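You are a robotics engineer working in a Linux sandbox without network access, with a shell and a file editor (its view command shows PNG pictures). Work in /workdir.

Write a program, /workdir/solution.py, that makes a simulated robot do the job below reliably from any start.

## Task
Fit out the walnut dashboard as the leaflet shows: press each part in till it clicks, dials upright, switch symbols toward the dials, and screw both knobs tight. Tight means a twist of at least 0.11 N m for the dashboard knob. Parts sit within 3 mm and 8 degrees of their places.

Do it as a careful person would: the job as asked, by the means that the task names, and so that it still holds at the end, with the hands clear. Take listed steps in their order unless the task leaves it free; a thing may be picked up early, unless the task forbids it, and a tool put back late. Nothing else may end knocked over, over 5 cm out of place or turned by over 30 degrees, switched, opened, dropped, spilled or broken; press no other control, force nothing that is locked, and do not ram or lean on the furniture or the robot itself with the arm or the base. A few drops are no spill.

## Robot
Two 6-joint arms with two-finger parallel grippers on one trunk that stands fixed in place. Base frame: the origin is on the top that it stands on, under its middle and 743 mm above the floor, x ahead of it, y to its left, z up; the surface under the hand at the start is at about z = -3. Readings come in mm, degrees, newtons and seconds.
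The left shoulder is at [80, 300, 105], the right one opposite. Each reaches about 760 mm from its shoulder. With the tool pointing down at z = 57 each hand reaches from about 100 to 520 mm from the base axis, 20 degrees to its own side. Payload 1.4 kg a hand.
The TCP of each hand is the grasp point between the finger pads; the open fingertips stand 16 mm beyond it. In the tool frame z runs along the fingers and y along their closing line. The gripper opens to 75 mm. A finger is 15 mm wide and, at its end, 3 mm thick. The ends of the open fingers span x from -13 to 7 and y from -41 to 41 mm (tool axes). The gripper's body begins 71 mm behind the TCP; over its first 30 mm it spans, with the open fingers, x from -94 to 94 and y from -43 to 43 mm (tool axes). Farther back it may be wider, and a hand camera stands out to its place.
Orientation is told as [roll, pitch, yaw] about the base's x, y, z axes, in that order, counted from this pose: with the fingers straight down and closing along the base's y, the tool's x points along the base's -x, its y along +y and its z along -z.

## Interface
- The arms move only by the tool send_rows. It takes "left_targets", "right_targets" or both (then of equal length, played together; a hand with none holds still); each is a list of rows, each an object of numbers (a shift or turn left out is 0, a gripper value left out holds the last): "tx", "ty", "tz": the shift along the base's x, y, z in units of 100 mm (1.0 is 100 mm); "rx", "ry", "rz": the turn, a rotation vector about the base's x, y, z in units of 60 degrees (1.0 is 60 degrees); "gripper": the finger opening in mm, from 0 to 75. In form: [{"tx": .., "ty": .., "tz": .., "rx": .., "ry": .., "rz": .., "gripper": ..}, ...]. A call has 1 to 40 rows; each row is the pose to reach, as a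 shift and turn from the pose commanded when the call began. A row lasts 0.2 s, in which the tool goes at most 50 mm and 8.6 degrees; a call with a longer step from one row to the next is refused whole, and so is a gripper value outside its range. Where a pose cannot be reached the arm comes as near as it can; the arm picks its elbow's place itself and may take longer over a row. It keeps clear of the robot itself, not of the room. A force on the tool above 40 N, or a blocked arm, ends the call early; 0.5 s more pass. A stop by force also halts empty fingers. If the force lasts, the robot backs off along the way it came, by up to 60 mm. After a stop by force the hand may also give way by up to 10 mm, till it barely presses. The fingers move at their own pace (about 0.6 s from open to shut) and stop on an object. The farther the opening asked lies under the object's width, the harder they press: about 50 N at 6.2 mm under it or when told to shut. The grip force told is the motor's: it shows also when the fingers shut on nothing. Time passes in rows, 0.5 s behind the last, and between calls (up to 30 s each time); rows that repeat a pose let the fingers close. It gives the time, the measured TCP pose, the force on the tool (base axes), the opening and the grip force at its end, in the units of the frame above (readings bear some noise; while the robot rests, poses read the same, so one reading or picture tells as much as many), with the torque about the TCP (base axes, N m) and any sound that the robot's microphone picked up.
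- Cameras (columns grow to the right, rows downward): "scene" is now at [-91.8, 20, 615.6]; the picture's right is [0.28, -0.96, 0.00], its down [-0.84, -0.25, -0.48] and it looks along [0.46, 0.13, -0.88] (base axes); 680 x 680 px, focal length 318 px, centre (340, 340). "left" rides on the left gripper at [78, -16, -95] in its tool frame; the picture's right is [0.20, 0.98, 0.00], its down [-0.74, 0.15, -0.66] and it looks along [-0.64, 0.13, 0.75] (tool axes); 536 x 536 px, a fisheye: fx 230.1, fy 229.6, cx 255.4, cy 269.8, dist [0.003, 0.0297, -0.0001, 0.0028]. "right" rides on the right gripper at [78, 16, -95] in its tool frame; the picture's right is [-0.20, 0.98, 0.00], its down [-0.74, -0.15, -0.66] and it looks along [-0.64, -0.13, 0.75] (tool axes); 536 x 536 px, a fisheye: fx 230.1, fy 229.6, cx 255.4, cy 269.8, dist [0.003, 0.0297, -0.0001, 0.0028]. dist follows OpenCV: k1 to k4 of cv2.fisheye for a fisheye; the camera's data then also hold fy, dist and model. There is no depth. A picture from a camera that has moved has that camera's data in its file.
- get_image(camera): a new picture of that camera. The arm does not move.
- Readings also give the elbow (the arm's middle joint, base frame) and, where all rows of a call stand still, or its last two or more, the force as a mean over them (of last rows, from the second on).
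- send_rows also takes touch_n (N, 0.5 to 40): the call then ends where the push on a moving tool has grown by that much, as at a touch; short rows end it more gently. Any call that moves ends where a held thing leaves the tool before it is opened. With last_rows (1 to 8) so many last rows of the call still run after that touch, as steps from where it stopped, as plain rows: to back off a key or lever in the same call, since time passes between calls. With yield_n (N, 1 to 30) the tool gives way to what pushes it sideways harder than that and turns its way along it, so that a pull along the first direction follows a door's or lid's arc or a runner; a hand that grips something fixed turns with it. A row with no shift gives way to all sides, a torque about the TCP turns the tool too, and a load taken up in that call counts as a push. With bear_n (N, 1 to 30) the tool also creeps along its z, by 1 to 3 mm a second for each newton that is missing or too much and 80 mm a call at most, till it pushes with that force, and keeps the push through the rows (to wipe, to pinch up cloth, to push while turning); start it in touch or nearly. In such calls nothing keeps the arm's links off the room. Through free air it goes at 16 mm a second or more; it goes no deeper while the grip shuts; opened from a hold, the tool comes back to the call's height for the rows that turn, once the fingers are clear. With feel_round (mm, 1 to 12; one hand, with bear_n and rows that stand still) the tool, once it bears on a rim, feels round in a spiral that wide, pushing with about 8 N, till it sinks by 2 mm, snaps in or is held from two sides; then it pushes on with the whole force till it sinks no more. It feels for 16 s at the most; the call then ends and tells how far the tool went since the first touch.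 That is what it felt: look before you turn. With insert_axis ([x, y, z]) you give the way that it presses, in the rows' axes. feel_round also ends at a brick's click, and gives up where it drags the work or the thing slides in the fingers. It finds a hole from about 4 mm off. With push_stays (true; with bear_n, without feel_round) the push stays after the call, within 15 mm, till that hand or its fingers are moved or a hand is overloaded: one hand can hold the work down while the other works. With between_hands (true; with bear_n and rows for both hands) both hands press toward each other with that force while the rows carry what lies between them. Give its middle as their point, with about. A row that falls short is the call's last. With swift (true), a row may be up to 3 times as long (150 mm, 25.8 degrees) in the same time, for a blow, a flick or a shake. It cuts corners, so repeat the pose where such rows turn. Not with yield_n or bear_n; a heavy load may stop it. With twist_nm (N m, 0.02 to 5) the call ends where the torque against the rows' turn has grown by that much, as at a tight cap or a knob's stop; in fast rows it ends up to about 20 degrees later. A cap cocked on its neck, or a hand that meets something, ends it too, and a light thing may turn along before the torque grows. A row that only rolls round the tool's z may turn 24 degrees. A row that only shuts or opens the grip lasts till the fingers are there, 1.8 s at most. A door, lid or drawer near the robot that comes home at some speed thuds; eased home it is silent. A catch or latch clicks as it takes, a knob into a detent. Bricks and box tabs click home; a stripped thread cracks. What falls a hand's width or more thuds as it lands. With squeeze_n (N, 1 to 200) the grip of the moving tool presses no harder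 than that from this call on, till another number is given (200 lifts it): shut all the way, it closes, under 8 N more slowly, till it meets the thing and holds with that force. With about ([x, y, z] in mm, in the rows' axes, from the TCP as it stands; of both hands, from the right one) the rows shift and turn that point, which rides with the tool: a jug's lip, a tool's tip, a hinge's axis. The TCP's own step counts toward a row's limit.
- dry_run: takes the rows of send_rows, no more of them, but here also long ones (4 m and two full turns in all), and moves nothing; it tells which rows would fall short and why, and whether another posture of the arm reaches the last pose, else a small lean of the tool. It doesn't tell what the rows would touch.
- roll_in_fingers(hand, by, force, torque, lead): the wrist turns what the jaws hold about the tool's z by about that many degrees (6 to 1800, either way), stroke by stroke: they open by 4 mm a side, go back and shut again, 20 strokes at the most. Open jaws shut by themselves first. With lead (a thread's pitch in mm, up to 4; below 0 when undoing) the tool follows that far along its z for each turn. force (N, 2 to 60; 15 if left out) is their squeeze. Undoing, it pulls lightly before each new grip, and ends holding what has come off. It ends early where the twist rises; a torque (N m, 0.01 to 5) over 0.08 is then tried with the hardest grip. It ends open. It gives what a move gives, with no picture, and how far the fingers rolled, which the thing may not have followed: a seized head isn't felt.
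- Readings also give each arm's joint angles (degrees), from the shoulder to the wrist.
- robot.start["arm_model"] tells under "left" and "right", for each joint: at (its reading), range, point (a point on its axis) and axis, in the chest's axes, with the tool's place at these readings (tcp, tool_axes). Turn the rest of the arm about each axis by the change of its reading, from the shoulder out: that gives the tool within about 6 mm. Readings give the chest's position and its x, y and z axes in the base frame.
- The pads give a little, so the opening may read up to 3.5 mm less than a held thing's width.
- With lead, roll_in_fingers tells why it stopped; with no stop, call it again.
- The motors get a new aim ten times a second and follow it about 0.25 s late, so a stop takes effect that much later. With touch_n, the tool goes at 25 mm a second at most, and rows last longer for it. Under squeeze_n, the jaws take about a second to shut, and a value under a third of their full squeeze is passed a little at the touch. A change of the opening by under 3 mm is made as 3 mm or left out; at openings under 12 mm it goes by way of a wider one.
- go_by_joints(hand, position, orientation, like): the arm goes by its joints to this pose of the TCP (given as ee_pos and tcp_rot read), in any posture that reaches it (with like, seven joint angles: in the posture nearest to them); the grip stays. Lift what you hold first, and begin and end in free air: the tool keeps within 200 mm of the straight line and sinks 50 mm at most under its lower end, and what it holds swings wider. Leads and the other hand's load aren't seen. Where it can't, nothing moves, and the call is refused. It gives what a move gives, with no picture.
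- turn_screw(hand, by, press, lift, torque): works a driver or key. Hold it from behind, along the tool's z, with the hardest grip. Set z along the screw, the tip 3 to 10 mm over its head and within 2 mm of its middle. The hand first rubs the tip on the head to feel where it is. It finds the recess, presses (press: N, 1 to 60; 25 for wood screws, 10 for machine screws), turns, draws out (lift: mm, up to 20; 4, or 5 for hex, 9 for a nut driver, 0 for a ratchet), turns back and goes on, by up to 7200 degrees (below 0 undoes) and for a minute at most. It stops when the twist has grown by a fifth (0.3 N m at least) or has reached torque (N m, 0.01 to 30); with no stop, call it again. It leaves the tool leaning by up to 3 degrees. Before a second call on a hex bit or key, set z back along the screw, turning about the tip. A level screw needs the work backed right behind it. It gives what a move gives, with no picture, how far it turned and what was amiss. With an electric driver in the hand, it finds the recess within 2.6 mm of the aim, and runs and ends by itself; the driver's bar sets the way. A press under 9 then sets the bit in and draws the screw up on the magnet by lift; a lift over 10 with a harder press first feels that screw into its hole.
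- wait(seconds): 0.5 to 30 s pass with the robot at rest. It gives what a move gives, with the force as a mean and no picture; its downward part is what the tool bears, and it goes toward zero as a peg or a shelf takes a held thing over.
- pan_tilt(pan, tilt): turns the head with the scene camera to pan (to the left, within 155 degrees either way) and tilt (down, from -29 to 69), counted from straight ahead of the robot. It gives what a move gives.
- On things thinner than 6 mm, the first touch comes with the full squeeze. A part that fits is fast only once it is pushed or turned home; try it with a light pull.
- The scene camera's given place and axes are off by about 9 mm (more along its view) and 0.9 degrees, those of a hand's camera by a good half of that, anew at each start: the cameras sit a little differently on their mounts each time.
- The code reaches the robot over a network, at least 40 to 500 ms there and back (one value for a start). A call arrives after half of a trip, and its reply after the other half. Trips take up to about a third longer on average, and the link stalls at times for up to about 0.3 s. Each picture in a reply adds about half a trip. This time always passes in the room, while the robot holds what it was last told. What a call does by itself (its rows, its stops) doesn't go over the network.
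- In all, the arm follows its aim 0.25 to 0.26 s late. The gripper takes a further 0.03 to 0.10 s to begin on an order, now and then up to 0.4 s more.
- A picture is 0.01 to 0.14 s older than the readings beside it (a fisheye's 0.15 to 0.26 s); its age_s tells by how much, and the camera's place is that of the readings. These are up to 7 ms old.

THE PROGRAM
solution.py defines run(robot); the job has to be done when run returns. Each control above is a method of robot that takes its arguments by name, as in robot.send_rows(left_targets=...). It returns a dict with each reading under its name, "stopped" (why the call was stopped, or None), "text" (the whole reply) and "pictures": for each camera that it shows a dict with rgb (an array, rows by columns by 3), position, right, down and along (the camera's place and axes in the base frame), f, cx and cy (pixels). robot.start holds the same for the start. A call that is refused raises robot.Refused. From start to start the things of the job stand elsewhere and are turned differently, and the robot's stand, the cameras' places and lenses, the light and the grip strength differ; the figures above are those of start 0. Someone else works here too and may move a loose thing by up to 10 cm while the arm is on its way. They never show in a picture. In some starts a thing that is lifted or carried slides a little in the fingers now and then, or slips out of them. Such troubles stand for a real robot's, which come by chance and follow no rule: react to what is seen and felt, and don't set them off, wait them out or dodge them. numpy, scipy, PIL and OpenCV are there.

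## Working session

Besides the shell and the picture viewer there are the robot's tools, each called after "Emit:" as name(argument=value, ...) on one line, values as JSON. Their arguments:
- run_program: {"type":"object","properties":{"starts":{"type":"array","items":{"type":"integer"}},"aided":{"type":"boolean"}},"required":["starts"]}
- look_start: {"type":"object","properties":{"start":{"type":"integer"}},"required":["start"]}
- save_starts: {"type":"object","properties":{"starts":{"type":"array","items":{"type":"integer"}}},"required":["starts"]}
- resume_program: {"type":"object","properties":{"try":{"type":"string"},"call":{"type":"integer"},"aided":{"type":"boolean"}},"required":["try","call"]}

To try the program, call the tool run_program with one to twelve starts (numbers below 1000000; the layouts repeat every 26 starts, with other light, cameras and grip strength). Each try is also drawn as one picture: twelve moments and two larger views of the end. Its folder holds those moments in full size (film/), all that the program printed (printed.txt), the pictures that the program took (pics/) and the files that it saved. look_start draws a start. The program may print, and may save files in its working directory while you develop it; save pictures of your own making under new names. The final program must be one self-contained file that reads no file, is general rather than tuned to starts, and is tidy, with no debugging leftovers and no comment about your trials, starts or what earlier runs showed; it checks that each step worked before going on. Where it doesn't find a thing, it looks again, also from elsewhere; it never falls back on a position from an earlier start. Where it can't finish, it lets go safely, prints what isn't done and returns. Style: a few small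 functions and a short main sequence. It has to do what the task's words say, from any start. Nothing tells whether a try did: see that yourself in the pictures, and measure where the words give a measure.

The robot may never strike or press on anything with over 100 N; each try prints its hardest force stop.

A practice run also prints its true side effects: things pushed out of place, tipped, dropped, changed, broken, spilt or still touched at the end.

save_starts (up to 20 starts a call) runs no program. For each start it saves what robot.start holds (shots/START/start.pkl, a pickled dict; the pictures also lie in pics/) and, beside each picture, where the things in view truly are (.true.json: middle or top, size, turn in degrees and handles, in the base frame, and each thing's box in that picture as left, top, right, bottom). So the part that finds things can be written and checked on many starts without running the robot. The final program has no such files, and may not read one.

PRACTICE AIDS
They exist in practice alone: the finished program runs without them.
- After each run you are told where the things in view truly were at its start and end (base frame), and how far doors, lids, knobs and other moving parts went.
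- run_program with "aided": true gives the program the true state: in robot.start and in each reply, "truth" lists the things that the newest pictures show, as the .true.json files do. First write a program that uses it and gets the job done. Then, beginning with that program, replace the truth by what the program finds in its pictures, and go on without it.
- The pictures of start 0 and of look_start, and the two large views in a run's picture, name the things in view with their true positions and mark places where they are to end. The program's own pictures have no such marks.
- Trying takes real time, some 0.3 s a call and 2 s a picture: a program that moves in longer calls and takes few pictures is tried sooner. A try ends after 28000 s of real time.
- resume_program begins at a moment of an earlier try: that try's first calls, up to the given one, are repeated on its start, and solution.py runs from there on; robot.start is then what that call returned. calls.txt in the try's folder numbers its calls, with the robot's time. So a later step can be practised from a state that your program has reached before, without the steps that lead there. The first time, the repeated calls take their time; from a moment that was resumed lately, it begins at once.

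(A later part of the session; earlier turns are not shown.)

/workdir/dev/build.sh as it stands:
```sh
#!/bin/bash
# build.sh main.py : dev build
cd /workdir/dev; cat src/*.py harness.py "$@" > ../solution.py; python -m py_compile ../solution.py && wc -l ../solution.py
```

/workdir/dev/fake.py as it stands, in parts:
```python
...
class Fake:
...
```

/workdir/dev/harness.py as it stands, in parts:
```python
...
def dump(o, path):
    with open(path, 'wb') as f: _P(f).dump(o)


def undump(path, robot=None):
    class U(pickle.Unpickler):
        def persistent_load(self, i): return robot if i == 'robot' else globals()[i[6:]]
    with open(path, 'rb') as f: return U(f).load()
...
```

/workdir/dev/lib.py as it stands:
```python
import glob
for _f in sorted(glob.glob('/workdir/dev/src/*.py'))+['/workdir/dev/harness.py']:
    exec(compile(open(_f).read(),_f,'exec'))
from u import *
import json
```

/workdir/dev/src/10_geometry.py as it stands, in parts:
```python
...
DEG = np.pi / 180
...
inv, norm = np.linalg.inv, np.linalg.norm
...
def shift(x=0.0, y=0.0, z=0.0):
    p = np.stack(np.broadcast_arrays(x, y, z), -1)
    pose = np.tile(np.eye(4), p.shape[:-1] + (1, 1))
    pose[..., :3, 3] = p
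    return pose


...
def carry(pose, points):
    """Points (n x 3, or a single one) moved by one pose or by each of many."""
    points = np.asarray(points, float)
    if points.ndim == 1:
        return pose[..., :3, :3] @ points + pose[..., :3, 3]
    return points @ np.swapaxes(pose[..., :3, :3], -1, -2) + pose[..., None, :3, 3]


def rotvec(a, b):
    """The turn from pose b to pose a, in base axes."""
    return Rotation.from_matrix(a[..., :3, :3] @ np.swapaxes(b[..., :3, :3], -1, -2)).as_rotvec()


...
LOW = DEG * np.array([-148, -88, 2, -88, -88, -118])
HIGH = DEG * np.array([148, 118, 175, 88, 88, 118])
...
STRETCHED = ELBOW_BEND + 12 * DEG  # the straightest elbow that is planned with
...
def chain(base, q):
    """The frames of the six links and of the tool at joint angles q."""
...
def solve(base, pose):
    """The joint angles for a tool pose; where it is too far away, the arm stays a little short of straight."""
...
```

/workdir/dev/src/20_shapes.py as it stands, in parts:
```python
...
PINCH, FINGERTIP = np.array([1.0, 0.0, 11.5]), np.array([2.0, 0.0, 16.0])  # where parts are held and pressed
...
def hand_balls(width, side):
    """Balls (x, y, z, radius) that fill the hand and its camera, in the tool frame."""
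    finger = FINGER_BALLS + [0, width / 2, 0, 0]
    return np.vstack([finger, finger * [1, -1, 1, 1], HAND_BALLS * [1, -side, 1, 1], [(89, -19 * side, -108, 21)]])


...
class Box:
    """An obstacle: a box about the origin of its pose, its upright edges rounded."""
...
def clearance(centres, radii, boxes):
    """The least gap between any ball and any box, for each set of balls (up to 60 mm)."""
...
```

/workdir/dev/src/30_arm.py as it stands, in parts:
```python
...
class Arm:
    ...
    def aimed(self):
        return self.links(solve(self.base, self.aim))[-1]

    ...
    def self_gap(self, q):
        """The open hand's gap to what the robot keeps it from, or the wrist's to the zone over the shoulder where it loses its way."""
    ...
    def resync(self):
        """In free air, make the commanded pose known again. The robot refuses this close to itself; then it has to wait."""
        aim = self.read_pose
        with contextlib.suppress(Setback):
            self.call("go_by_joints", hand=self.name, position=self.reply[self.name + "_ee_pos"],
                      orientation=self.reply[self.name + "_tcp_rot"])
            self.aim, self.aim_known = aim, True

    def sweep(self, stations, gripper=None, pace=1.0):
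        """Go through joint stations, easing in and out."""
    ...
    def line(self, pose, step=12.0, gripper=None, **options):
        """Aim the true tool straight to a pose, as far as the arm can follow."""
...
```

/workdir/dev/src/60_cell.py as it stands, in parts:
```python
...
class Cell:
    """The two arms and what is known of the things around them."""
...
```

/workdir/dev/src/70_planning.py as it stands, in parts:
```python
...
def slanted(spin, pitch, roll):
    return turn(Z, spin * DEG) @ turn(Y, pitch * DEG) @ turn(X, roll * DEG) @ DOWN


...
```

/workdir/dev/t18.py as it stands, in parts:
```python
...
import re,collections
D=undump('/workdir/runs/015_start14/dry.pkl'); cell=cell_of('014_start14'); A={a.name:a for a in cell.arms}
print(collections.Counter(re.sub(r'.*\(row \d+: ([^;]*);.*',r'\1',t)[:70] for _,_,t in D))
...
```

```bash
cd /workdir/dev; grep -v -E " (register|before) " ../runs/019_start17/trace.txt | sed 's/right hand out of reach, approached as far as the arm can: //' | cut -c1-170 | head -90
```

```text
883 ==== red switch
885 inspect red switch 0.68 [153.1 -302.7 7. ] tilt 84
887 inspect red switch 0.66 [152.9 -302.8 7. ] tilt 84
887 pinch red switch 22.53 right
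889 inspect chrome lighter 0.58 [89.8 -658.1 7.9] tilt 83
891 inspect chrome lighter 0.55 [89.3 -657.1 7.9] tilt 83
901 grip chrome lighter [0.2 0.1 0.2] 25.60 26.60
902 shove red switch chrome lighter [7.8 8.5 inf inf inf inf inf 6.1 7. inf inf inf]
903 ! send_rows None row 25 (row 25: the arm would meet the robot's body; short by 4.0 mm and 10.0 degrees)
903 SETBACK red switch the arm was stopped on its way
912 put chrome lighter -0.15 [0.8 -0.2 0.1]
916 inspect red switch 0.70 [151.9 -302.6 7. ] tilt 84
918 inspect red switch 0.65 [152.7 -303.2 7. ] tilt 84
918 pinch red switch 22.98 right
920 inspect chrome lighter 0.64 [76. -598.8 16.2] tilt 0
928 grip chrome lighter [-0.1 -0.4 0.1] 25.60 26.60
929 shove red switch chrome lighter [7.7 8. inf inf inf inf inf 7.3 6.4 inf inf inf]
931 push red switch [-0.5 -0.4 0.4] [1.1 -0.5 0.8] [20.3 67.3 11.7] [-55.4 -24.9 134.7 81.1 -23.4 -51.8]
932 ! send_rows None row 4 (row 4: the arm would meet the robot's body; short by 9.0 mm and 0.0 degrees)
933 ! send_rows None row 1 (row 1: the arm would meet the robot's body; short by 10.0 mm and 0.0 degrees)
934 ! send_rows None row 1 (row 1: the arm would meet the robot's body; short by 10.0 mm and 0.0 degrees)
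935 ! send_rows None row 1 (row 1: the arm would meet the robot's body; short by 10.0 mm and 0.0 degrees)
935 push red switch [3.1 2.8 -17.2] [-1.3 -0.2 -0.3] [4. 33.8 1.5] [-52.9 -24.3 142.1 72.2 -23.7 -49.2]
936 ! send_rows None row 1 (row 1: the arm would meet the robot's body; short by 7.0 mm and 2.0 degrees)
936 push red switch [2.1 31.1 -17.2] [0.5 -0.7 0. ] [0.8 33.6 -1.3] [-42. -27.1 143.7 73.7 -24.2 -50.5]
937 ! send_rows None row 1 (row 1: the arm would meet the robot's body; short by 8.0 mm and 3.0 degrees)
937 push red switch [1.1 59.4 -17.1] [-1.5 -0.7 -0.3] [-1.6 33.4 -1.6] [-28.7 -29. 144.8 74. -25. -49.2]
947 put chrome lighter -0.63 [-0.3 0.1 -0.4]
951 inspect red switch 0.30 [168.3 -282.4 11.3] tilt 83
953 inspect red switch 0.23 [168.8 -282.7 11.3] tilt 83
953 SETBACK red switch it is not where it was seen
978 survey []
981 inspect red switch 0.69 [151.9 -303. 7. ] tilt 84
983 inspect red switch 0.67 [152.7 -303.1 7. ] tilt 84
983 pinch red switch 23.09 right
985 inspect black knob 0.91 [155.5 -533.5 8.2] tilt 0
995 grip black knob [0.5 0.2 0.8] 27.00 27.60
996 shove red switch black knob [11. 10.8 inf inf inf inf inf inf inf inf inf inf]
998 push red switch [0.4 0.6 0.8] [0.6 0.1 -0.4] [17.8 54.3 1.4] [38.1 -25.8 137.7 74.8 16.4 45.4]
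1002 push red switch [2.4 -1.9 -3.4] [-6.3 4.3 14.9] [-3. 20.2 -1.5] [36.1 -24.5 144.9 65.6 16.5 43.2]
1003 push red switch [4.7 -22.8 1.5] [-9.1 9. 18.1] [-3.2 19.9 -2.6] [27.6 -28.5 147.1 66.4 18. 39.8]
1004 ! send_rows None row 1 (row 1: the arm would meet the robot's body; short by 5.0 mm and 1.0 degrees)
1004 push red switch [3. -45.6 1.4] [-10.9 9.6 17. ] [-3.9 19.6 -3.8] [17.3 -31.9 148.8 66.3 19.5 34.5]
1005 ! send_rows None row 1 (row 1: the arm would meet the robot's body; short by 10.0 mm and 2.0 degrees)
1013 put black knob 0.01 [-1.1 0. 0.5]
1018 inspect red switch 0.27 [174. -323. 7.] tilt 84
1020 inspect red switch 0.18 [172.6 -335.2 7. ] tilt 84
1020 SETBACK red switch it is not where it was seen
1048 survey []
1051 inspect red switch 0.71 [151.6 -302.8 7. ] tilt 84
1053 inspect red switch 0.67 [151.8 -303. 7. ] tilt 84
1053 pinch red switch 30.81 right
1055 inspect chrome lighter 0.73 [75.6 -600.2 16.2] tilt 0
1063 grip chrome lighter [0.1 -0.1 -0.8] 25.60 26.60
1064 shove red switch chrome lighter [7.7 8.2 inf inf inf inf inf 7.4 7.2 inf inf inf]
1066 push red switch [0. -0.4 0.4] [-0.8 -0.8 0.4] [20.9 69.4 9.7] [-45.2 -24.2 133.4 79.6 -17.7 -44.9]
1067 ! send_rows None row 4 (row 4: the arm would meet the robot's body; short by 8.0 mm and 0.0 degrees)
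1068 ! send_rows None row 1 (row 1: the arm would meet the robot's body; short by 7.0 mm and 0.0 degrees)
1069 ! send_rows None row 1 (row 1: the arm would meet the robot's body; short by 8.0 mm and 0.0 degrees)
1070 ! send_rows None row 1 (row 1: the arm would meet the robot's body; short by 8.0 mm and 0.0 degrees)
1070 push red switch [0.8 2.6 -13.7] [-0.6 -1.1 -1.4] [-2.1 35.2 1. ] [-43.4 -23.4 140.8 70.9 -17.8 -43.1]
1071 ! send_rows None row 1 (row 1: the arm would meet the robot's body; short by 7.0 mm and 2.0 degrees)
1071 push red switch [-0.2 32.3 -12.8] [0.4 0.2 0.2] [-1.4 33.3 0.5] [-40.3 -25.7 143.1 73.3 -23. -48.4]
1072 ! send_rows None row 1 (row 1: the arm would meet the robot's body; short by 7.0 mm and 2.0 degrees)
1072 push red switch [-1.3 62.1 -12.1] [-0.8 0.1 -0.5] [-1.1 31.1 -1.6] [-35.5 -26.5 145.1 74.8 -28. -52.7]
1081 put chrome lighter -0.78 [0.8 0. -0.6]
1085 inspect red switch 0.22 [168.8 -284.1 11.3] tilt 83
1087 inspect red switch 0.12 [180.3 -279.7 7. ] tilt 84
1087 SETBACK red switch it is not where it was seen
1112 survey []
1115 inspect red switch 0.66 [151.8 -303.3 6.9] tilt 84
1117 inspect red switch 0.64 [153. -303.4 6.9] tilt 84
1117 pinch red switch 28.71 right
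1119 inspect chrome lighter 0.62 [76.1 -601. 16.1] tilt 0
1126 grip chrome lighter [-0.1 -0.1 -0.2] 25.40 26.60
1127 shove red switch chrome lighter [7.8 9. inf inf inf inf inf 7.5 6.9 inf inf inf]
1129 push red switch [-0.1 1.4 1.1] [-0.4 -0.7 0. ] [25. 58.6 20.2] [-70.4 -10.7 131.6 84.1 -29.5 -64.3]
1131 push red switch [-0.2 0.2 -0.4] [0.1 -1.3 1. ] [-0.1 26.9 15. ] [-67.9 -9.6 138.3 75. -30.5 -61.6]
1134 ! send_rows None row 1 (row 1: the arm would meet the robot's body; short by 4.0 mm and 1.0 degrees)
1135 ! send_rows None row 1 (row 1: the arm would meet the robot's body; short by 4.0 mm and 1.0 degrees)
1135 push red switch [2.9 5. 0.1] [-5. -4.5 6.2] [0.2 27. 2.1] [-57.5 -14.6 141.8 76. -30.4 -61.7]
1136 ! send_rows None row 1 (row 1: the arm would meet the robot's body; short by 6.0 mm and 2.0 degrees)
1136 push red switch [1.6 38.9 0.1] [-5. -4.4 5.5] [-0.1 27.1 -0.2] [-43.9 -19.4 144.6 75.8 -31.5 -58.3]
1137 ! send_rows None row 1 (row 1: the arm would meet the robot's body; short by 5.0 mm and 1.0 degrees)
1145 put chrome lighter -0.43 [0.3 0.3 -0.2]
1149 inspect red switch 0.27 [165.8 -282.4 11.2] tilt 83
1151 inspect red switch 0.24 [161.6 -288.4 6.9] tilt 84
1151 SETBACK red switch it is not where it was seen
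1174 survey []
1177 inspect red switch 0.75 [153.2 -299.7 7. ] tilt 84
```

```bash
cd /workdir/dev; python - <<'E'
from data import *
D=undump('/workdir/runs/015_start14/dry.pkl')
for n,Q,t in D[:4]: print(repr(t[:600]))
E
cat > m10.py <<'E'
def samples(cell, arm, rng, kind, count):
    N = 150000; s = arm.side if kind < 2 else -arm.side
    tip = rng.uniform(*([(120, 220, 0), (185, 380, 70)] if kind != 1 else [(-20, 120, 0), (200, 480, 110)]), (N, 3)) * [1, s, 1]
    T = shift(*tip.T) @ slanted(*rng.uniform([-180, -60, -45], [180, 60, 45], (N, 3)).T) @ shift(*-FINGERTIP)
    q = solve(arm.base, T); q = q[((q > LOW + 5 * DEG) & (q < HIGH - 5 * DEG)).all(1) & (q[:, 2] > STRETCHED + 8 * DEG)]
    L = chain(arm.base, q); q = q[(inv(L[0]) @ L[4])[:, 0, 3] > 100]
    if kind != 1:
        h = hand_balls(20, arm.side); q = q[clearance(carry(chain(arm.base, q)[-1], h[:, :3]), h[:, 3], [Box(shift(290, 0, 0), (100, 900, 66))]) > -6]
    q = q[abs(arm.self_gap(q)) < 10][:count]
    grad = np.stack([(arm.self_gap(q + 1e-3 * e) - arm.self_gap(q - 1e-3 * e)) / 2e-3 for e in np.eye(6)], 1)
    d = grad * [1, 1, 1, 1, 1, 0.3]; d /= (d * grad).sum(1, keepdims=True) + 1e-9
    return [(arm, kind, q0 + (np.linspace(19, -15, 35) - g)[:, None] * dd) for q0, dd, g in zip(q, d, arm.self_gap(q)) if abs(dd).max() < 0.6 * DEG]


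def run(robot):
    cell = Cell(robot); rng = np.random.default_rng(int(robot.start['left_ee_pos'][2] * 10)); out = []
    Arm.sag = lambda s, q: 0 * q
    for arm in cell.arms:
        arm.resync(); arm.line(shift(z=60) @ arm.aimed()); arm.sweep([arm.rest])
    left, right = cell.arms
    for arm, kind, Q in sum([samples(cell, a, rng, k, n) for a, k, n in ((right, 0, 1100), (right, 1, 500), (left, 0, 200), (left, 1, 150), (left, 2, 300), (right, 2, 80))], []):
        above = solve(arm.base, shift(z=30 if kind < 2 else 80) @ chain(arm.base, Q[0] - DEG * np.array([0, 0, 12 * (kind < 2), 0, 0, 0]))[-1])
        Q = np.vstack([np.linspace(arm.rest, above, 6)[1:], Q]); P = chain(arm.base, Q)[-1]
        steps = np.c_[(P - arm.aim)[:, :3, 3] / 100, rotvec(P, arm.aim) / (60 * DEG)]
        try: r = robot.dry_run(**{arm.name + '_targets': [dict(zip(("tx", "ty", "tz", "rx", "ry", "rz"), s)) for s in steps.tolist()]})
        except robot.Refused as e: r = dict(text='REF ' + str(e))
        out.append((arm.name, kind, Q, r['text']))
    print(len(out)); dump(out, 'dry.pkl')
E
./build.sh m10.py; python - <<'E'
from data import *
exec(open('m10.py').read())
from fake import Fake
cell=Cell(Fake(0)); rng=np.random.default_rng(0); l,r=cell.arms
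for a,k,n in ((r,0,1100),(r,1,500),(l,2,300)): print(len(samples(cell,a,rng,k,n)))
E
```

```text
"left hand would fall short: row 32, 33, 34, 35, 36 (row 32: the arm would meet the robot's body; short by 3.0 mm and 1.0 degrees; no clear posture reaches the last pose from here; it does with the tool turned by [6.0, 7.0, 12.0] degrees about the base axes)"
"left hand would fall short: row 32, 33, 34, 35, 36 (row 32: the arm would meet the robot's body; short by 3.0 mm and 0.0 degrees; no clear posture reaches the last pose from here)"
"left hand would fall short: row 31, 32, 33, 34, 35, 36 (row 31: the arm would meet the robot's body; short by 7.0 mm and 1.0 degrees; no clear posture reaches the last pose from here; it does with the tool turned by [24.0, 17.0, -8.0] degrees about the base axes)"
"left hand would fall short: row 26, 27, 28, 29, 30, 31, 32, 33, 34, 35, 36 (row 26: the arm would meet the robot's body; short by 7.0 mm and 1.0 degrees; no clear posture reaches the last pose from here)"
1726 ../solution.py
1100
500
300
```

```bash
cd /workdir; ls; ls dev dev/src; wc -l dev/src/*.py; cat dev/m10.py; cat dev/build.sh; df -h . | tail -1
```

```text
__pycache__
dev
pics
runs
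shots
solution.py
start0
v
dev:
L005_start11.pkl
L005_start5.pkl
L006_start11.pkl
L006_start5.pkl
S_007_start0.pkl
S_007_start10.pkl
S_007_start11.pkl
S_007_start5.pkl
S_011_start1.pkl
S_011_start12.pkl
S_011_start13.pkl
S_011_start2.pkl
S_011_start4.pkl
S_011_start6.pkl
S_011_start7.pkl
S_011_start8.pkl
S_011_start9.pkl
arm0.py
ba1.py
ba2.py
ba3.py
ba4.py
ba5.py
ba_005_start11.pkl
ba_005_start5.pkl
build.sh
cal0.py
cal1.py
cal2.py
calx.pkl
data.py
e1.py
e2.py
e3.py
e4.py
e5.py
e6.py
e7.py
ed.py
exp1.py
exp2.py
fake.py
full.py
harness.py
jt.py
keep.npz
kin0.py
lab.pkl
leaf.py
lib.py
m1.py
m10.py
m2.py
m3.py
m4.py
m5.py
m6.py
m7.py
m8.py
m9.py
moved.py
o.py
o1
o2
path.py
pm.py
res.sh
show.py
src
src_old1
src_old2
src_old3
summ.py
t0.py
t1.py
t10.py
t11.py
t12.py
t13.py
t14.py
t15.py
t16.py
t17.py
t18.py
t19.py
t2.py
t20.py
t21.py
t22.py
t23.py
t24.py
t25.py
t26.py
t27.py
t28.py
t29.py
t3.py
t30.py
t31.py
t32.py
t33.py
t34.py
t35.py
t36.py
t37.py
t38.py
t39.py
t4.py
t40.py
t41.py
t42.py
t43.py
t44.py
t45.py
t5.py
t6.py
t6_011.txt
t7.py
t8.py
t9.py
tr_005_start11.pkl
tr_005_start5.pkl
truecam.pkl
u.py

dev/src:
10_geometry.py
20_shapes.py
25_parts.py
30_arm.py
40_view.py
50_finding.py
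60_cell.py
70_planning.py
80_skills.py
90_main.py
   98 dev/src/10_geometry.py
   72 dev/src/20_shapes.py
  106 dev/src/25_parts.py
  203 dev/src/30_arm.py
  125 dev/src/40_view.py
  197 dev/src/50_finding.py
  264 dev/src/60_cell.py
  174 dev/src/70_planning.py
  302 dev/src/80_skills.py
   82 dev/src/90_main.py
 1623 total
def samples(cell, arm, rng, kind, count):
    N = 150000; s = arm.side if kind < 2 else -arm.side
    tip = rng.uniform(*([(120, 220, 0), (185, 380, 70)] if kind != 1 else [(-20, 120, 0), (200, 480, 110)]), (N, 3)) * [1, s, 1]
    T = shift(*tip.T) @ slanted(*rng.uniform([-180, -60, -45], [180, 60, 45], (N, 3)).T) @ shift(*-FINGERTIP)
    q = solve(arm.base, T); q = q[((q > LOW + 5 * DEG) & (q < HIGH - 5 * DEG)).all(1) & (q[:, 2] > STRETCHED + 8 * DEG)]
    L = chain(arm.base, q); q = q[(inv(L[0]) @ L[4])[:, 0, 3] > 100]
    if kind != 1:
        h = hand_balls(20, arm.side); q = q[clearance(carry(chain(arm.base, q)[-1], h[:, :3]), h[:, 3], [Box(shift(290, 0, 0), (100, 900, 66))]) > -6]
    q = q[abs(arm.self_gap(q)) < 10][:count]
    grad = np.stack([(arm.self_gap(q + 1e-3 * e) - arm.self_gap(q - 1e-3 * e)) / 2e-3 for e in np.eye(6)], 1)
    d = grad * [1, 1, 1, 1, 1, 0.3]; d /= (d * grad).sum(1, keepdims=True) + 1e-9
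    return [(arm, kind, q0 + (np.linspace(19, -15, 35) - g)[:, None] * dd) for q0, dd, g in zip(q, d, arm.self_gap(q)) if abs(dd).max() < 0.6 * DEG]


def run(robot):
    cell = Cell(robot); rng = np.random.default_rng(int(robot.start['left_ee_pos'][2] * 10)); out = []
    Arm.sag = lambda s, q: 0 * q
    for arm in cell.arms:
        arm.resync(); arm.line(shift(z=60) @ arm.aimed()); arm.sweep([arm.rest])
    left, right = cell.arms
    for arm, kind, Q in sum([samples(cell, a, rng, k, n) for a, k, n in ((right, 0, 1100), (right, 1, 500), (left, 0, 200), (left, 1, 150), (left, 2, 300), (right, 2, 80))], []):
        above = solve(arm.base, shift(z=30 if kind < 2 else 80) @ chain(arm.base, Q[0] - DEG * np.array([0, 0, 12 * (kind < 2), 0, 0, 0]))[-1])
        Q = np.vstack([np.linspace(arm.rest, above, 6)[1:], Q]); P = chain(arm.base, Q)[-1]
        steps = np.c_[(P - arm.aim)[:, :3, 3] / 100, rotvec(P, arm.aim) / (60 * DEG)]
        try: r = robot.dry_run(**{arm.name + '_targets': [dict(zip(("tx", "ty", "tz", "rx", "ry", "rz"), s)) for s in steps.tolist()]})
        except robot.Refused as e: r = dict(text='REF ' + str(e))
        out.append((arm.name, kind, Q, r['text']))
    print(len(out)); dump(out, 'dry.pkl')
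#!/bin/bash
# build.sh main.py : dev build
cd /workdir/dev; cat src/*.py harness.py "$@" > ../solution.py; python -m py_compile ../solution.py && wc -l ../solution.py
/dev/vda        252G  9.3G   72G  12% /
```

```bash
cd /workdir/dev/src; cat 10_geometry.py 20_shapes.py 25_parts.py
```

```text
"""Fit out the walnut dashboard: dials, vents, lamps, switches, lighter, knobs.

Lengths are in mm and angles in radians; a pose is a 4 x 4 matrix in the base frame.
"""
import collections
import contextlib
import itertools

import cv2
import numpy as np
from scipy import ndimage, optimize
from scipy.spatial.transform import Rotation

DEG = np.pi / 180
X, Y, Z = range(3)
inv, norm = np.linalg.inv, np.linalg.norm


# ---------------------------------------------------------------- geometry

def shift(x=0.0, y=0.0, z=0.0):
    p = np.stack(np.broadcast_arrays(x, y, z), -1)
    pose = np.tile(np.eye(4), p.shape[:-1] + (1, 1))
    pose[..., :3, 3] = p
    return pose


def turn(axis, angle):
    i, j = (axis + 1) % 3, (axis + 2) % 3
    pose = np.tile(np.eye(4), np.shape(angle) + (1, 1))
    pose[..., i, i] = pose[..., j, j] = np.cos(angle)
    pose[..., j, i] = np.sin(angle)
    pose[..., i, j] = -np.sin(angle)
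    return pose


def nudge(v):
    """The pose of a shift v[:3] and a rotation vector v[3:]."""
    pose = shift(*v[:3])
    pose[:3, :3] = cv2.Rodrigues(np.array(v[3:], float))[0]
    return pose


def carry(pose, points):
    """Points (n x 3, or a single one) moved by one pose or by each of many."""
    points = np.asarray(points, float)
    if points.ndim == 1:
        return pose[..., :3, :3] @ points + pose[..., :3, 3]
    return points @ np.swapaxes(pose[..., :3, :3], -1, -2) + pose[..., None, :3, 3]


def rotvec(a, b):
    """The turn from pose b to pose a, in base axes."""
    return Rotation.from_matrix(a[..., :3, :3] @ np.swapaxes(b[..., :3, :3], -1, -2)).as_rotvec()


def grid(*axes):
    return np.array(list(itertools.product(*axes)), float)


def wrap(angle):
    return (angle + np.pi) % (2 * np.pi) - np.pi


# ---------------------------------------------------------------- the arm's chain

LOW = DEG * np.array([-148, -88, 2, -88, -88, -118])
HIGH = DEG * np.array([148, 118, 175, 88, 88, 118])
UPPER_ARM, FOREARM, WRIST, ELBOW_BEND = 264.0, 252.3, 74.0, 13.77 * DEG
STRETCHED = ELBOW_BEND + 12 * DEG  # the straightest elbow that is planned with
TOOL = np.array([44.0, 0.0, 166.3])


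def chain(base, q):
    """The frames of the six links and of the tool at joint angles q."""
    q = np.moveaxis(q, -1, 0)
    steps = [base @ turn(Z, q[0]), shift(20) @ turn(Y, q[1]),
             shift(z=UPPER_ARM) @ turn(Y, q[2] - ELBOW_BEND),
             shift(z=FOREARM) @ turn(Y, q[3] + ELBOW_BEND),
             shift(z=WRIST) @ turn(X, q[4]), turn(Z, q[5]), shift(*TOOL)]
    return list(itertools.accumulate(steps, np.matmul))


def solve(base, pose):
    """The joint angles for a tool pose; where it is too far away, the arm stays a little short of straight."""
    x, y, z = np.moveaxis(carry(pose, -TOOL) - base[:3, 3], -1, 0)
    heading = np.arctan2(y, x)
    m = turn(Z, -heading) @ pose
    pitch = np.arctan2(m[..., 0, 2], m[..., 2, 2]) % (2 * np.pi)
    r, h = np.hypot(x, y) - 20 - WRIST * np.sin(pitch), z - WRIST * np.cos(pitch)
    c = np.clip((r * r + h * h - UPPER_ARM ** 2 - FOREARM ** 2) / (2 * UPPER_ARM * FOREARM), -1, np.cos(9 * DEG))
    bend = np.arccos(c)
    lift = np.arctan2(r, h) - np.arctan2(FOREARM * np.sin(bend), UPPER_ARM + FOREARM * c)
    elbow = bend + ELBOW_BEND
    return np.stack([heading, lift, elbow, pitch - lift - elbow, -np.arcsin(np.clip(m[..., 1, 2], -1, 1)),
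                     np.arctan2(m[..., 1, 0], m[..., 1, 1])], -1)


# ---------------------------------------------------------------- the gripper

DOWN = turn(Y, np.pi)
OPEN = 75.0
PINCH, FINGERTIP = np.array([1.0, 0.0, 11.5]), np.array([2.0, 0.0, 16.0])  # where parts are held and pressed
# A finger's cross-sections in the tool frame: z, x of its back edge, thickness.
FINGER = np.array([(16, -4, 2), (0, -16, 5.5), (-20, -34, 10.5), (-38, -59, 17), (-58, -91, 24), (-75, -91, 24)])
FINGER_FRONT = 7.0
# Balls that fill a finger (x, y from its pad, z, radius) and the rest of the hand (x, y, z, radius).
FINGER_BALLS = np.array([(4.5, 1.5, 14, 2), (-2, 1.5, 14, 2), (4, 2.5, 6, 3), (-8, 2.5, 5, 3), (3, 4, -5, 4.5),
                         (-15, 4, -7, 4.5), (1, 6, -20, 7), (-28, 6, -22, 6), (-2, 9, -38, 10), (-46, 8, -39, 9),
                         (-4, 11, -57, 13), (-34, 11, -57, 13), (-64, 11, -54, 12), (-82, 7, -59, 10),
                         (-82, 18, -59, 10)])
HAND_BALLS = np.array([(x, y, -77, 14) for x in (-84, -44, -4) for y in (-31, 0, 31)]
                      + [(-44, 0, z, 32) for z in (-105, -140, -175)]
                      + [(-82, 0, -98, 18), (10, 5, -122, 10), (45, 10, -119, 10)])


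def hand_balls(width, side):
    """Balls (x, y, z, radius) that fill the hand and its camera, in the tool frame."""
    finger = FINGER_BALLS + [0, width / 2, 0, 0]
    return np.vstack([finger, finger * [1, -1, 1, 1], HAND_BALLS * [1, -side, 1, 1], [(89, -19 * side, -108, 21)]])


def finger_pieces(width):
    """The corners of convex pieces that make up both fingers."""
    return [np.array([(x, sign * (width / 2 + y), z) for z, back, thickness in pair
                      for x, y in ((back, 0), (FINGER_FRONT, 0), (FINGER_FRONT, thickness), (back, thickness))])
            for sign in (-1, 1) for pair in zip(FINGER, FINGER[1:])]


# ---------------------------------------------------------------- the dashboard

# The panel's frame: on its top, x to the right along the rows, y toward the dials.
PANEL_HALF, PANEL_HEIGHT, BENCH_HALF = (235, 95), 72.0, (585, 360)
LABELS = np.array([(x, 17, 0) for x in (-114, -38, 38, 114)] + [(x, -21, 0) for x in (-50, 0, 50)]
                  + [(x, -78, 0) for x in (-100, -50, 0, 50, 100)] + [(x, -68, 0) for x in (-200, -148, 190)], float)
LABEL_SIZE = np.array([30, 7.5])
STUDS, STUD_HEIGHT = [(-200, -44), (-148, -44)], 13.0
LEAFLET_HALF, LEAFLET_LENGTH, LEAFLET_LEAN = 210, 297, 30 * DEG


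class Box:
    """An obstacle: a box about the origin of its pose, its upright edges rounded."""

    def __init__(self, pose, half, rounding=0.0):
        self.pose, self.half, self.rounding = pose, np.array(half, float), rounding

    def distance(self, points):
        p = abs(carry(inv(self.pose), points)) - self.half
        x, y, z = p[..., 0] + self.rounding, p[..., 1] + self.rounding, p[..., 2]
        side = np.hypot(np.maximum(x, 0), np.maximum(y, 0)) + np.minimum(np.maximum(x, y), 0) - self.rounding
        return np.hypot(np.maximum(side, 0), np.maximum(z, 0)) + np.minimum(np.maximum(side, z), 0)

    def blocks(self, eye, points):
        """Whether the box lies between the eye and each point."""
        a, b = carry(inv(self.pose), eye), carry(inv(self.pose), points)
        near, far = np.sort([(sign * self.half - a) / (b - a + 1e-9) for sign in (-1, 1)], 0)
        return np.maximum(near.max(-1), 0) < np.minimum(far.min(-1), 1)


def clearance(centres, radii, boxes):
    """The least gap between any ball and any box, for each set of balls (up to 60 mm)."""
    gap = np.full(centres.shape[:-1], 60.0)
    for box in boxes:
        extent = abs(box.pose[:3, :3]) @ box.half + 60 + radii.max()
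        near = ((abs(centres[..., 0] - box.pose[0, 3]) < extent[0]) & (abs(centres[..., 1] - box.pose[1, 3]) < extent[1])
                & (abs(centres[..., 2] - box.pose[2, 3]) < extent[2]))
        gap[near] = np.minimum(gap[near], box.distance(centres[near]) - np.broadcast_to(radii, gap.shape)[near])
    return gap.min(-1)


# ---------------------------------------------------------------- the parts

BLACK, PAINT, CREAM, METAL, STEEL = range(5)
TELLING = np.array([1, 1, 1, 0.4, 0.3])  # how much each finish counts; metal mirrors what is round it


class Shape:
    """A body stacked along z from rings: (z, half width, finish up to the next ring).

    z = 0 rests on the panel once the part is home. With oblong, it has corners and is that much longer in y.
    """

    def __init__(self, name, rings, rests, oblong=None):
        self.name, self.oblong = name, oblong
        self.z, self.r, finishes = np.array(rings, float).T
        self.bottom, self.top = self.z[0], self.z[-1]
        self.half = np.array([self.r.max(), self.r.max() + (oblong or 0), (self.top - self.bottom) / 2])
        self.middle = np.array([0, 0, self.bottom + self.half[2]])
        radius = norm(self.half[:2]) if oblong else self.half[0] + 2
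        self.balls = np.array([(0, 0, self.bottom + radius / 2, radius), (0, 0, self.top - radius / 2, radius)])
        cuts = np.ceil(np.hypot(np.diff(self.z), np.diff(self.r)) / 4)
        steps = np.concatenate([i + np.arange(n) / n for i, n in enumerate(cuts)] + [[len(cuts)]])
        z, r = (np.interp(steps, np.arange(len(rings)), column)[:, None] for column in (self.z, self.r))
        x, y = np.cos(np.arange(41) * np.pi / 20), np.sin(np.arange(41) * np.pi / 20)
        if oblong:
            x, y = [x, y] / np.maximum(abs(x), abs(y))
        self.mesh(np.stack([r * x, (r + (oblong or 0)) * y, z + 0 * x], -1), finishes[steps[:-1].astype(int)])
        poses = [turn(Y, tilt * DEG) @ turn(Z, spin * DEG) @ shift(*-self.middle) for tilt, spin in rests]
        self.rests = [shift(z=-carry(pose, self.edges)[:, 2].min()) @ pose for pose in poses]

    def mesh(self, corners, finishes):
        """Facets with their areas and finishes, and the edges between each two of them."""
        a, b, c, d = corners[:-1, :-1], corners[:-1, 1:], corners[1:, 1:], corners[1:, :-1]
        self.facets, self.areas = (a + b + c + d).reshape(-1, 3) / 4, np.cross(c - a, d - b).reshape(-1, 3) / 2
        self.finishes = np.repeat(finishes, a.shape[1]).astype(int)
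        self.streaky = (self.finishes >= METAL) & (abs(self.areas[:, 2]) < norm(self.areas, axis=1) / 3)
        index = np.arange(len(self.facets)).reshape(a.shape[:2])
        self.edges = np.concatenate([b + c, (c + d)[:-1]]).reshape(-1, 3) / 2
        self.spans = np.concatenate([c - b, (c - d)[:-1]]).reshape(-1, 3)
        self.between = np.stack([np.r_[index, index[:-1]].ravel(), np.r_[np.roll(index, -1, 1), index[1:]].ravel()])

    def exposed(self, points, eye):
        """Whether the body leaves the line from each point to the eye free."""
        rays = (eye - points) / norm(eye - points, axis=1, keepdims=True)
        x, y, z = (points + rays * np.array([1, 2, 4, 7, 10, 14, 19, 25, 32, 40])[:, None, None]).T
        r = np.maximum(abs(x), abs(y) - self.oblong) if self.oblong else np.hypot(x, y)
        return (r > np.interp(z, self.z, self.r, 0, 0) - 0.4).all(1)

    def aspect(self, eye):
        """What an eye sees: the outlines' edges, and the facets with their apparent areas."""
        rays = eye - self.facets
        areas = (self.areas * rays).sum(1) / norm(rays, axis=1)
        looks = np.where(areas > 0, self.finishes, -1)[self.between]
        edges, facets = np.flatnonzero(looks[0] != looks[1]), np.flatnonzero(areas > 0)[::2]
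        facets = facets[self.exposed(self.facets[facets], eye)]
        return edges[self.exposed(self.edges[edges], eye)], facets, 2 * areas[facets]


def bezelled(body, rim):
    return [(-34, 0, body), (-34, 24.2, body), (-32, 25.8, body), (0, 25.8, rim), (0, 28.6, rim), (9.7, 28.6, rim)]


# Rests are (tilt, spin) in degrees; the first is how the part is delivered.
DIAL = Shape("dial", bezelled(PAINT, METAL) + [(9.7, 24.3, BLACK), (9.7, 18.1, PAINT), (9.7, 13.8, BLACK), (9.7, 0, BLACK)],
             [(0, 0), (85, 0), (180, 0)])
VENT = Shape("vent", bezelled(BLACK, BLACK) + [(9.7, 5, METAL), (9.7, 0, METAL)], [(0, 0), (85, 0), (180, 0)])
LAMP = Shape("lamp", [(-21.5, 0, BLACK), (-21.5, 3.9, BLACK), (-19.5, 5.9, BLACK), (0, 5.9, METAL), (0, 9, METAL),
                      (2.3, 9, METAL), (2.3, 8.6, PAINT), (10, 8.3, PAINT), (13, 7.3, PAINT), (13.5, 5, PAINT),
                      (13.5, 0, PAINT)], [(90, 0), (79, 0), (0, 0), (180, 0)])
SWITCH = Shape("switch", [(-25, 0, BLACK), (-25, 9.4, BLACK), (0, 9.8, PAINT), (0, 12.4, PAINT), (7.9, 12.4, PAINT),
                          (7.9, 8.8, PAINT), (11.8, 8.8, PAINT), (11.8, 0, PAINT)],
               [(84, 0), (83, 90), (0, 0), (180, 0)], oblong=4.4)
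LIGHTER = Shape("lighter", [(-25.7, 0, STEEL), (-25.7, 9.8, STEEL), (-24, 10.4, STEEL), (0, 10.4, METAL), (0, 13.3, METAL),
                            (15.5, 12.5, METAL), (15.5, 8.1, BLACK), (16, 8.1, BLACK), (16, 0, BLACK)],
                [(83, 0), (0, 0), (180, 0)])
KNOB = Shape("knob", [(0, 0, BLACK), (0, 7.85, BLACK), (11.2, 7.85, BLACK), (12.7, 13.5, BLACK), (23.2, 13.8, BLACK),
                      (25.7, 11.4, BLACK), (25.8, 8.25, CREAM), (25.8, 0, CREAM)], [(0, 0), (90, 0), (180, 0)])
BLOCK = Shape("block", [(0, 0, PAINT), (0, 20, PAINT), (26, 20, PAINT), (26, 0, PAINT)], [(0, 0)], 50)

HUES = {"red": (0, 13), "wooden": (27, 11), "yellow": (47, 11), "green": (135, 35), "blue": (220, 30)}
# The leaflet's steps: shape, colour and place on the panel.
JOBS = [(DIAL, "yellow", -114, 54), (DIAL, "blue", -38, 54), (DIAL, "green", 38, 54), (DIAL, "red", 114, 54),
        (VENT, "black", -190, 54), (VENT, "black", 190, 54),
        (LAMP, "green", -50, -5), (LAMP, "red", 0, -5), (LAMP, "blue", 50, -5),
        (SWITCH, "white", -100, -52), (SWITCH, "blue", -50, -52), (SWITCH, "red", 0, -52),
        (SWITCH, "green", 50, -52), (SWITCH, "yellow", 100, -52), (LIGHTER, "chrome", 190, -44),
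        (KNOB, "black", *STUDS[0]), (KNOB, "black", *STUDS[1])]


class Part:
    def __init__(self, shape, colour, *place):
        self.shape, self.colour, self.place = shape, colour, place
        self.name = f"{colour} {shape.name}"
        self.pose = None
        self.decoys, self.mishaps = [], []  # places where it was looked for in vain; tool poses at its setbacks
        self.presses_left = 0  # once it sits in its hole
        self.carried = self.done = False

    def centre(self):
        return carry(self.pose, self.shape.middle)

    def box(self):
        shape = self.shape
        return Box(self.pose @ shift(*shape.middle), shape.half, 0 if shape.oblong else shape.half[0])
```

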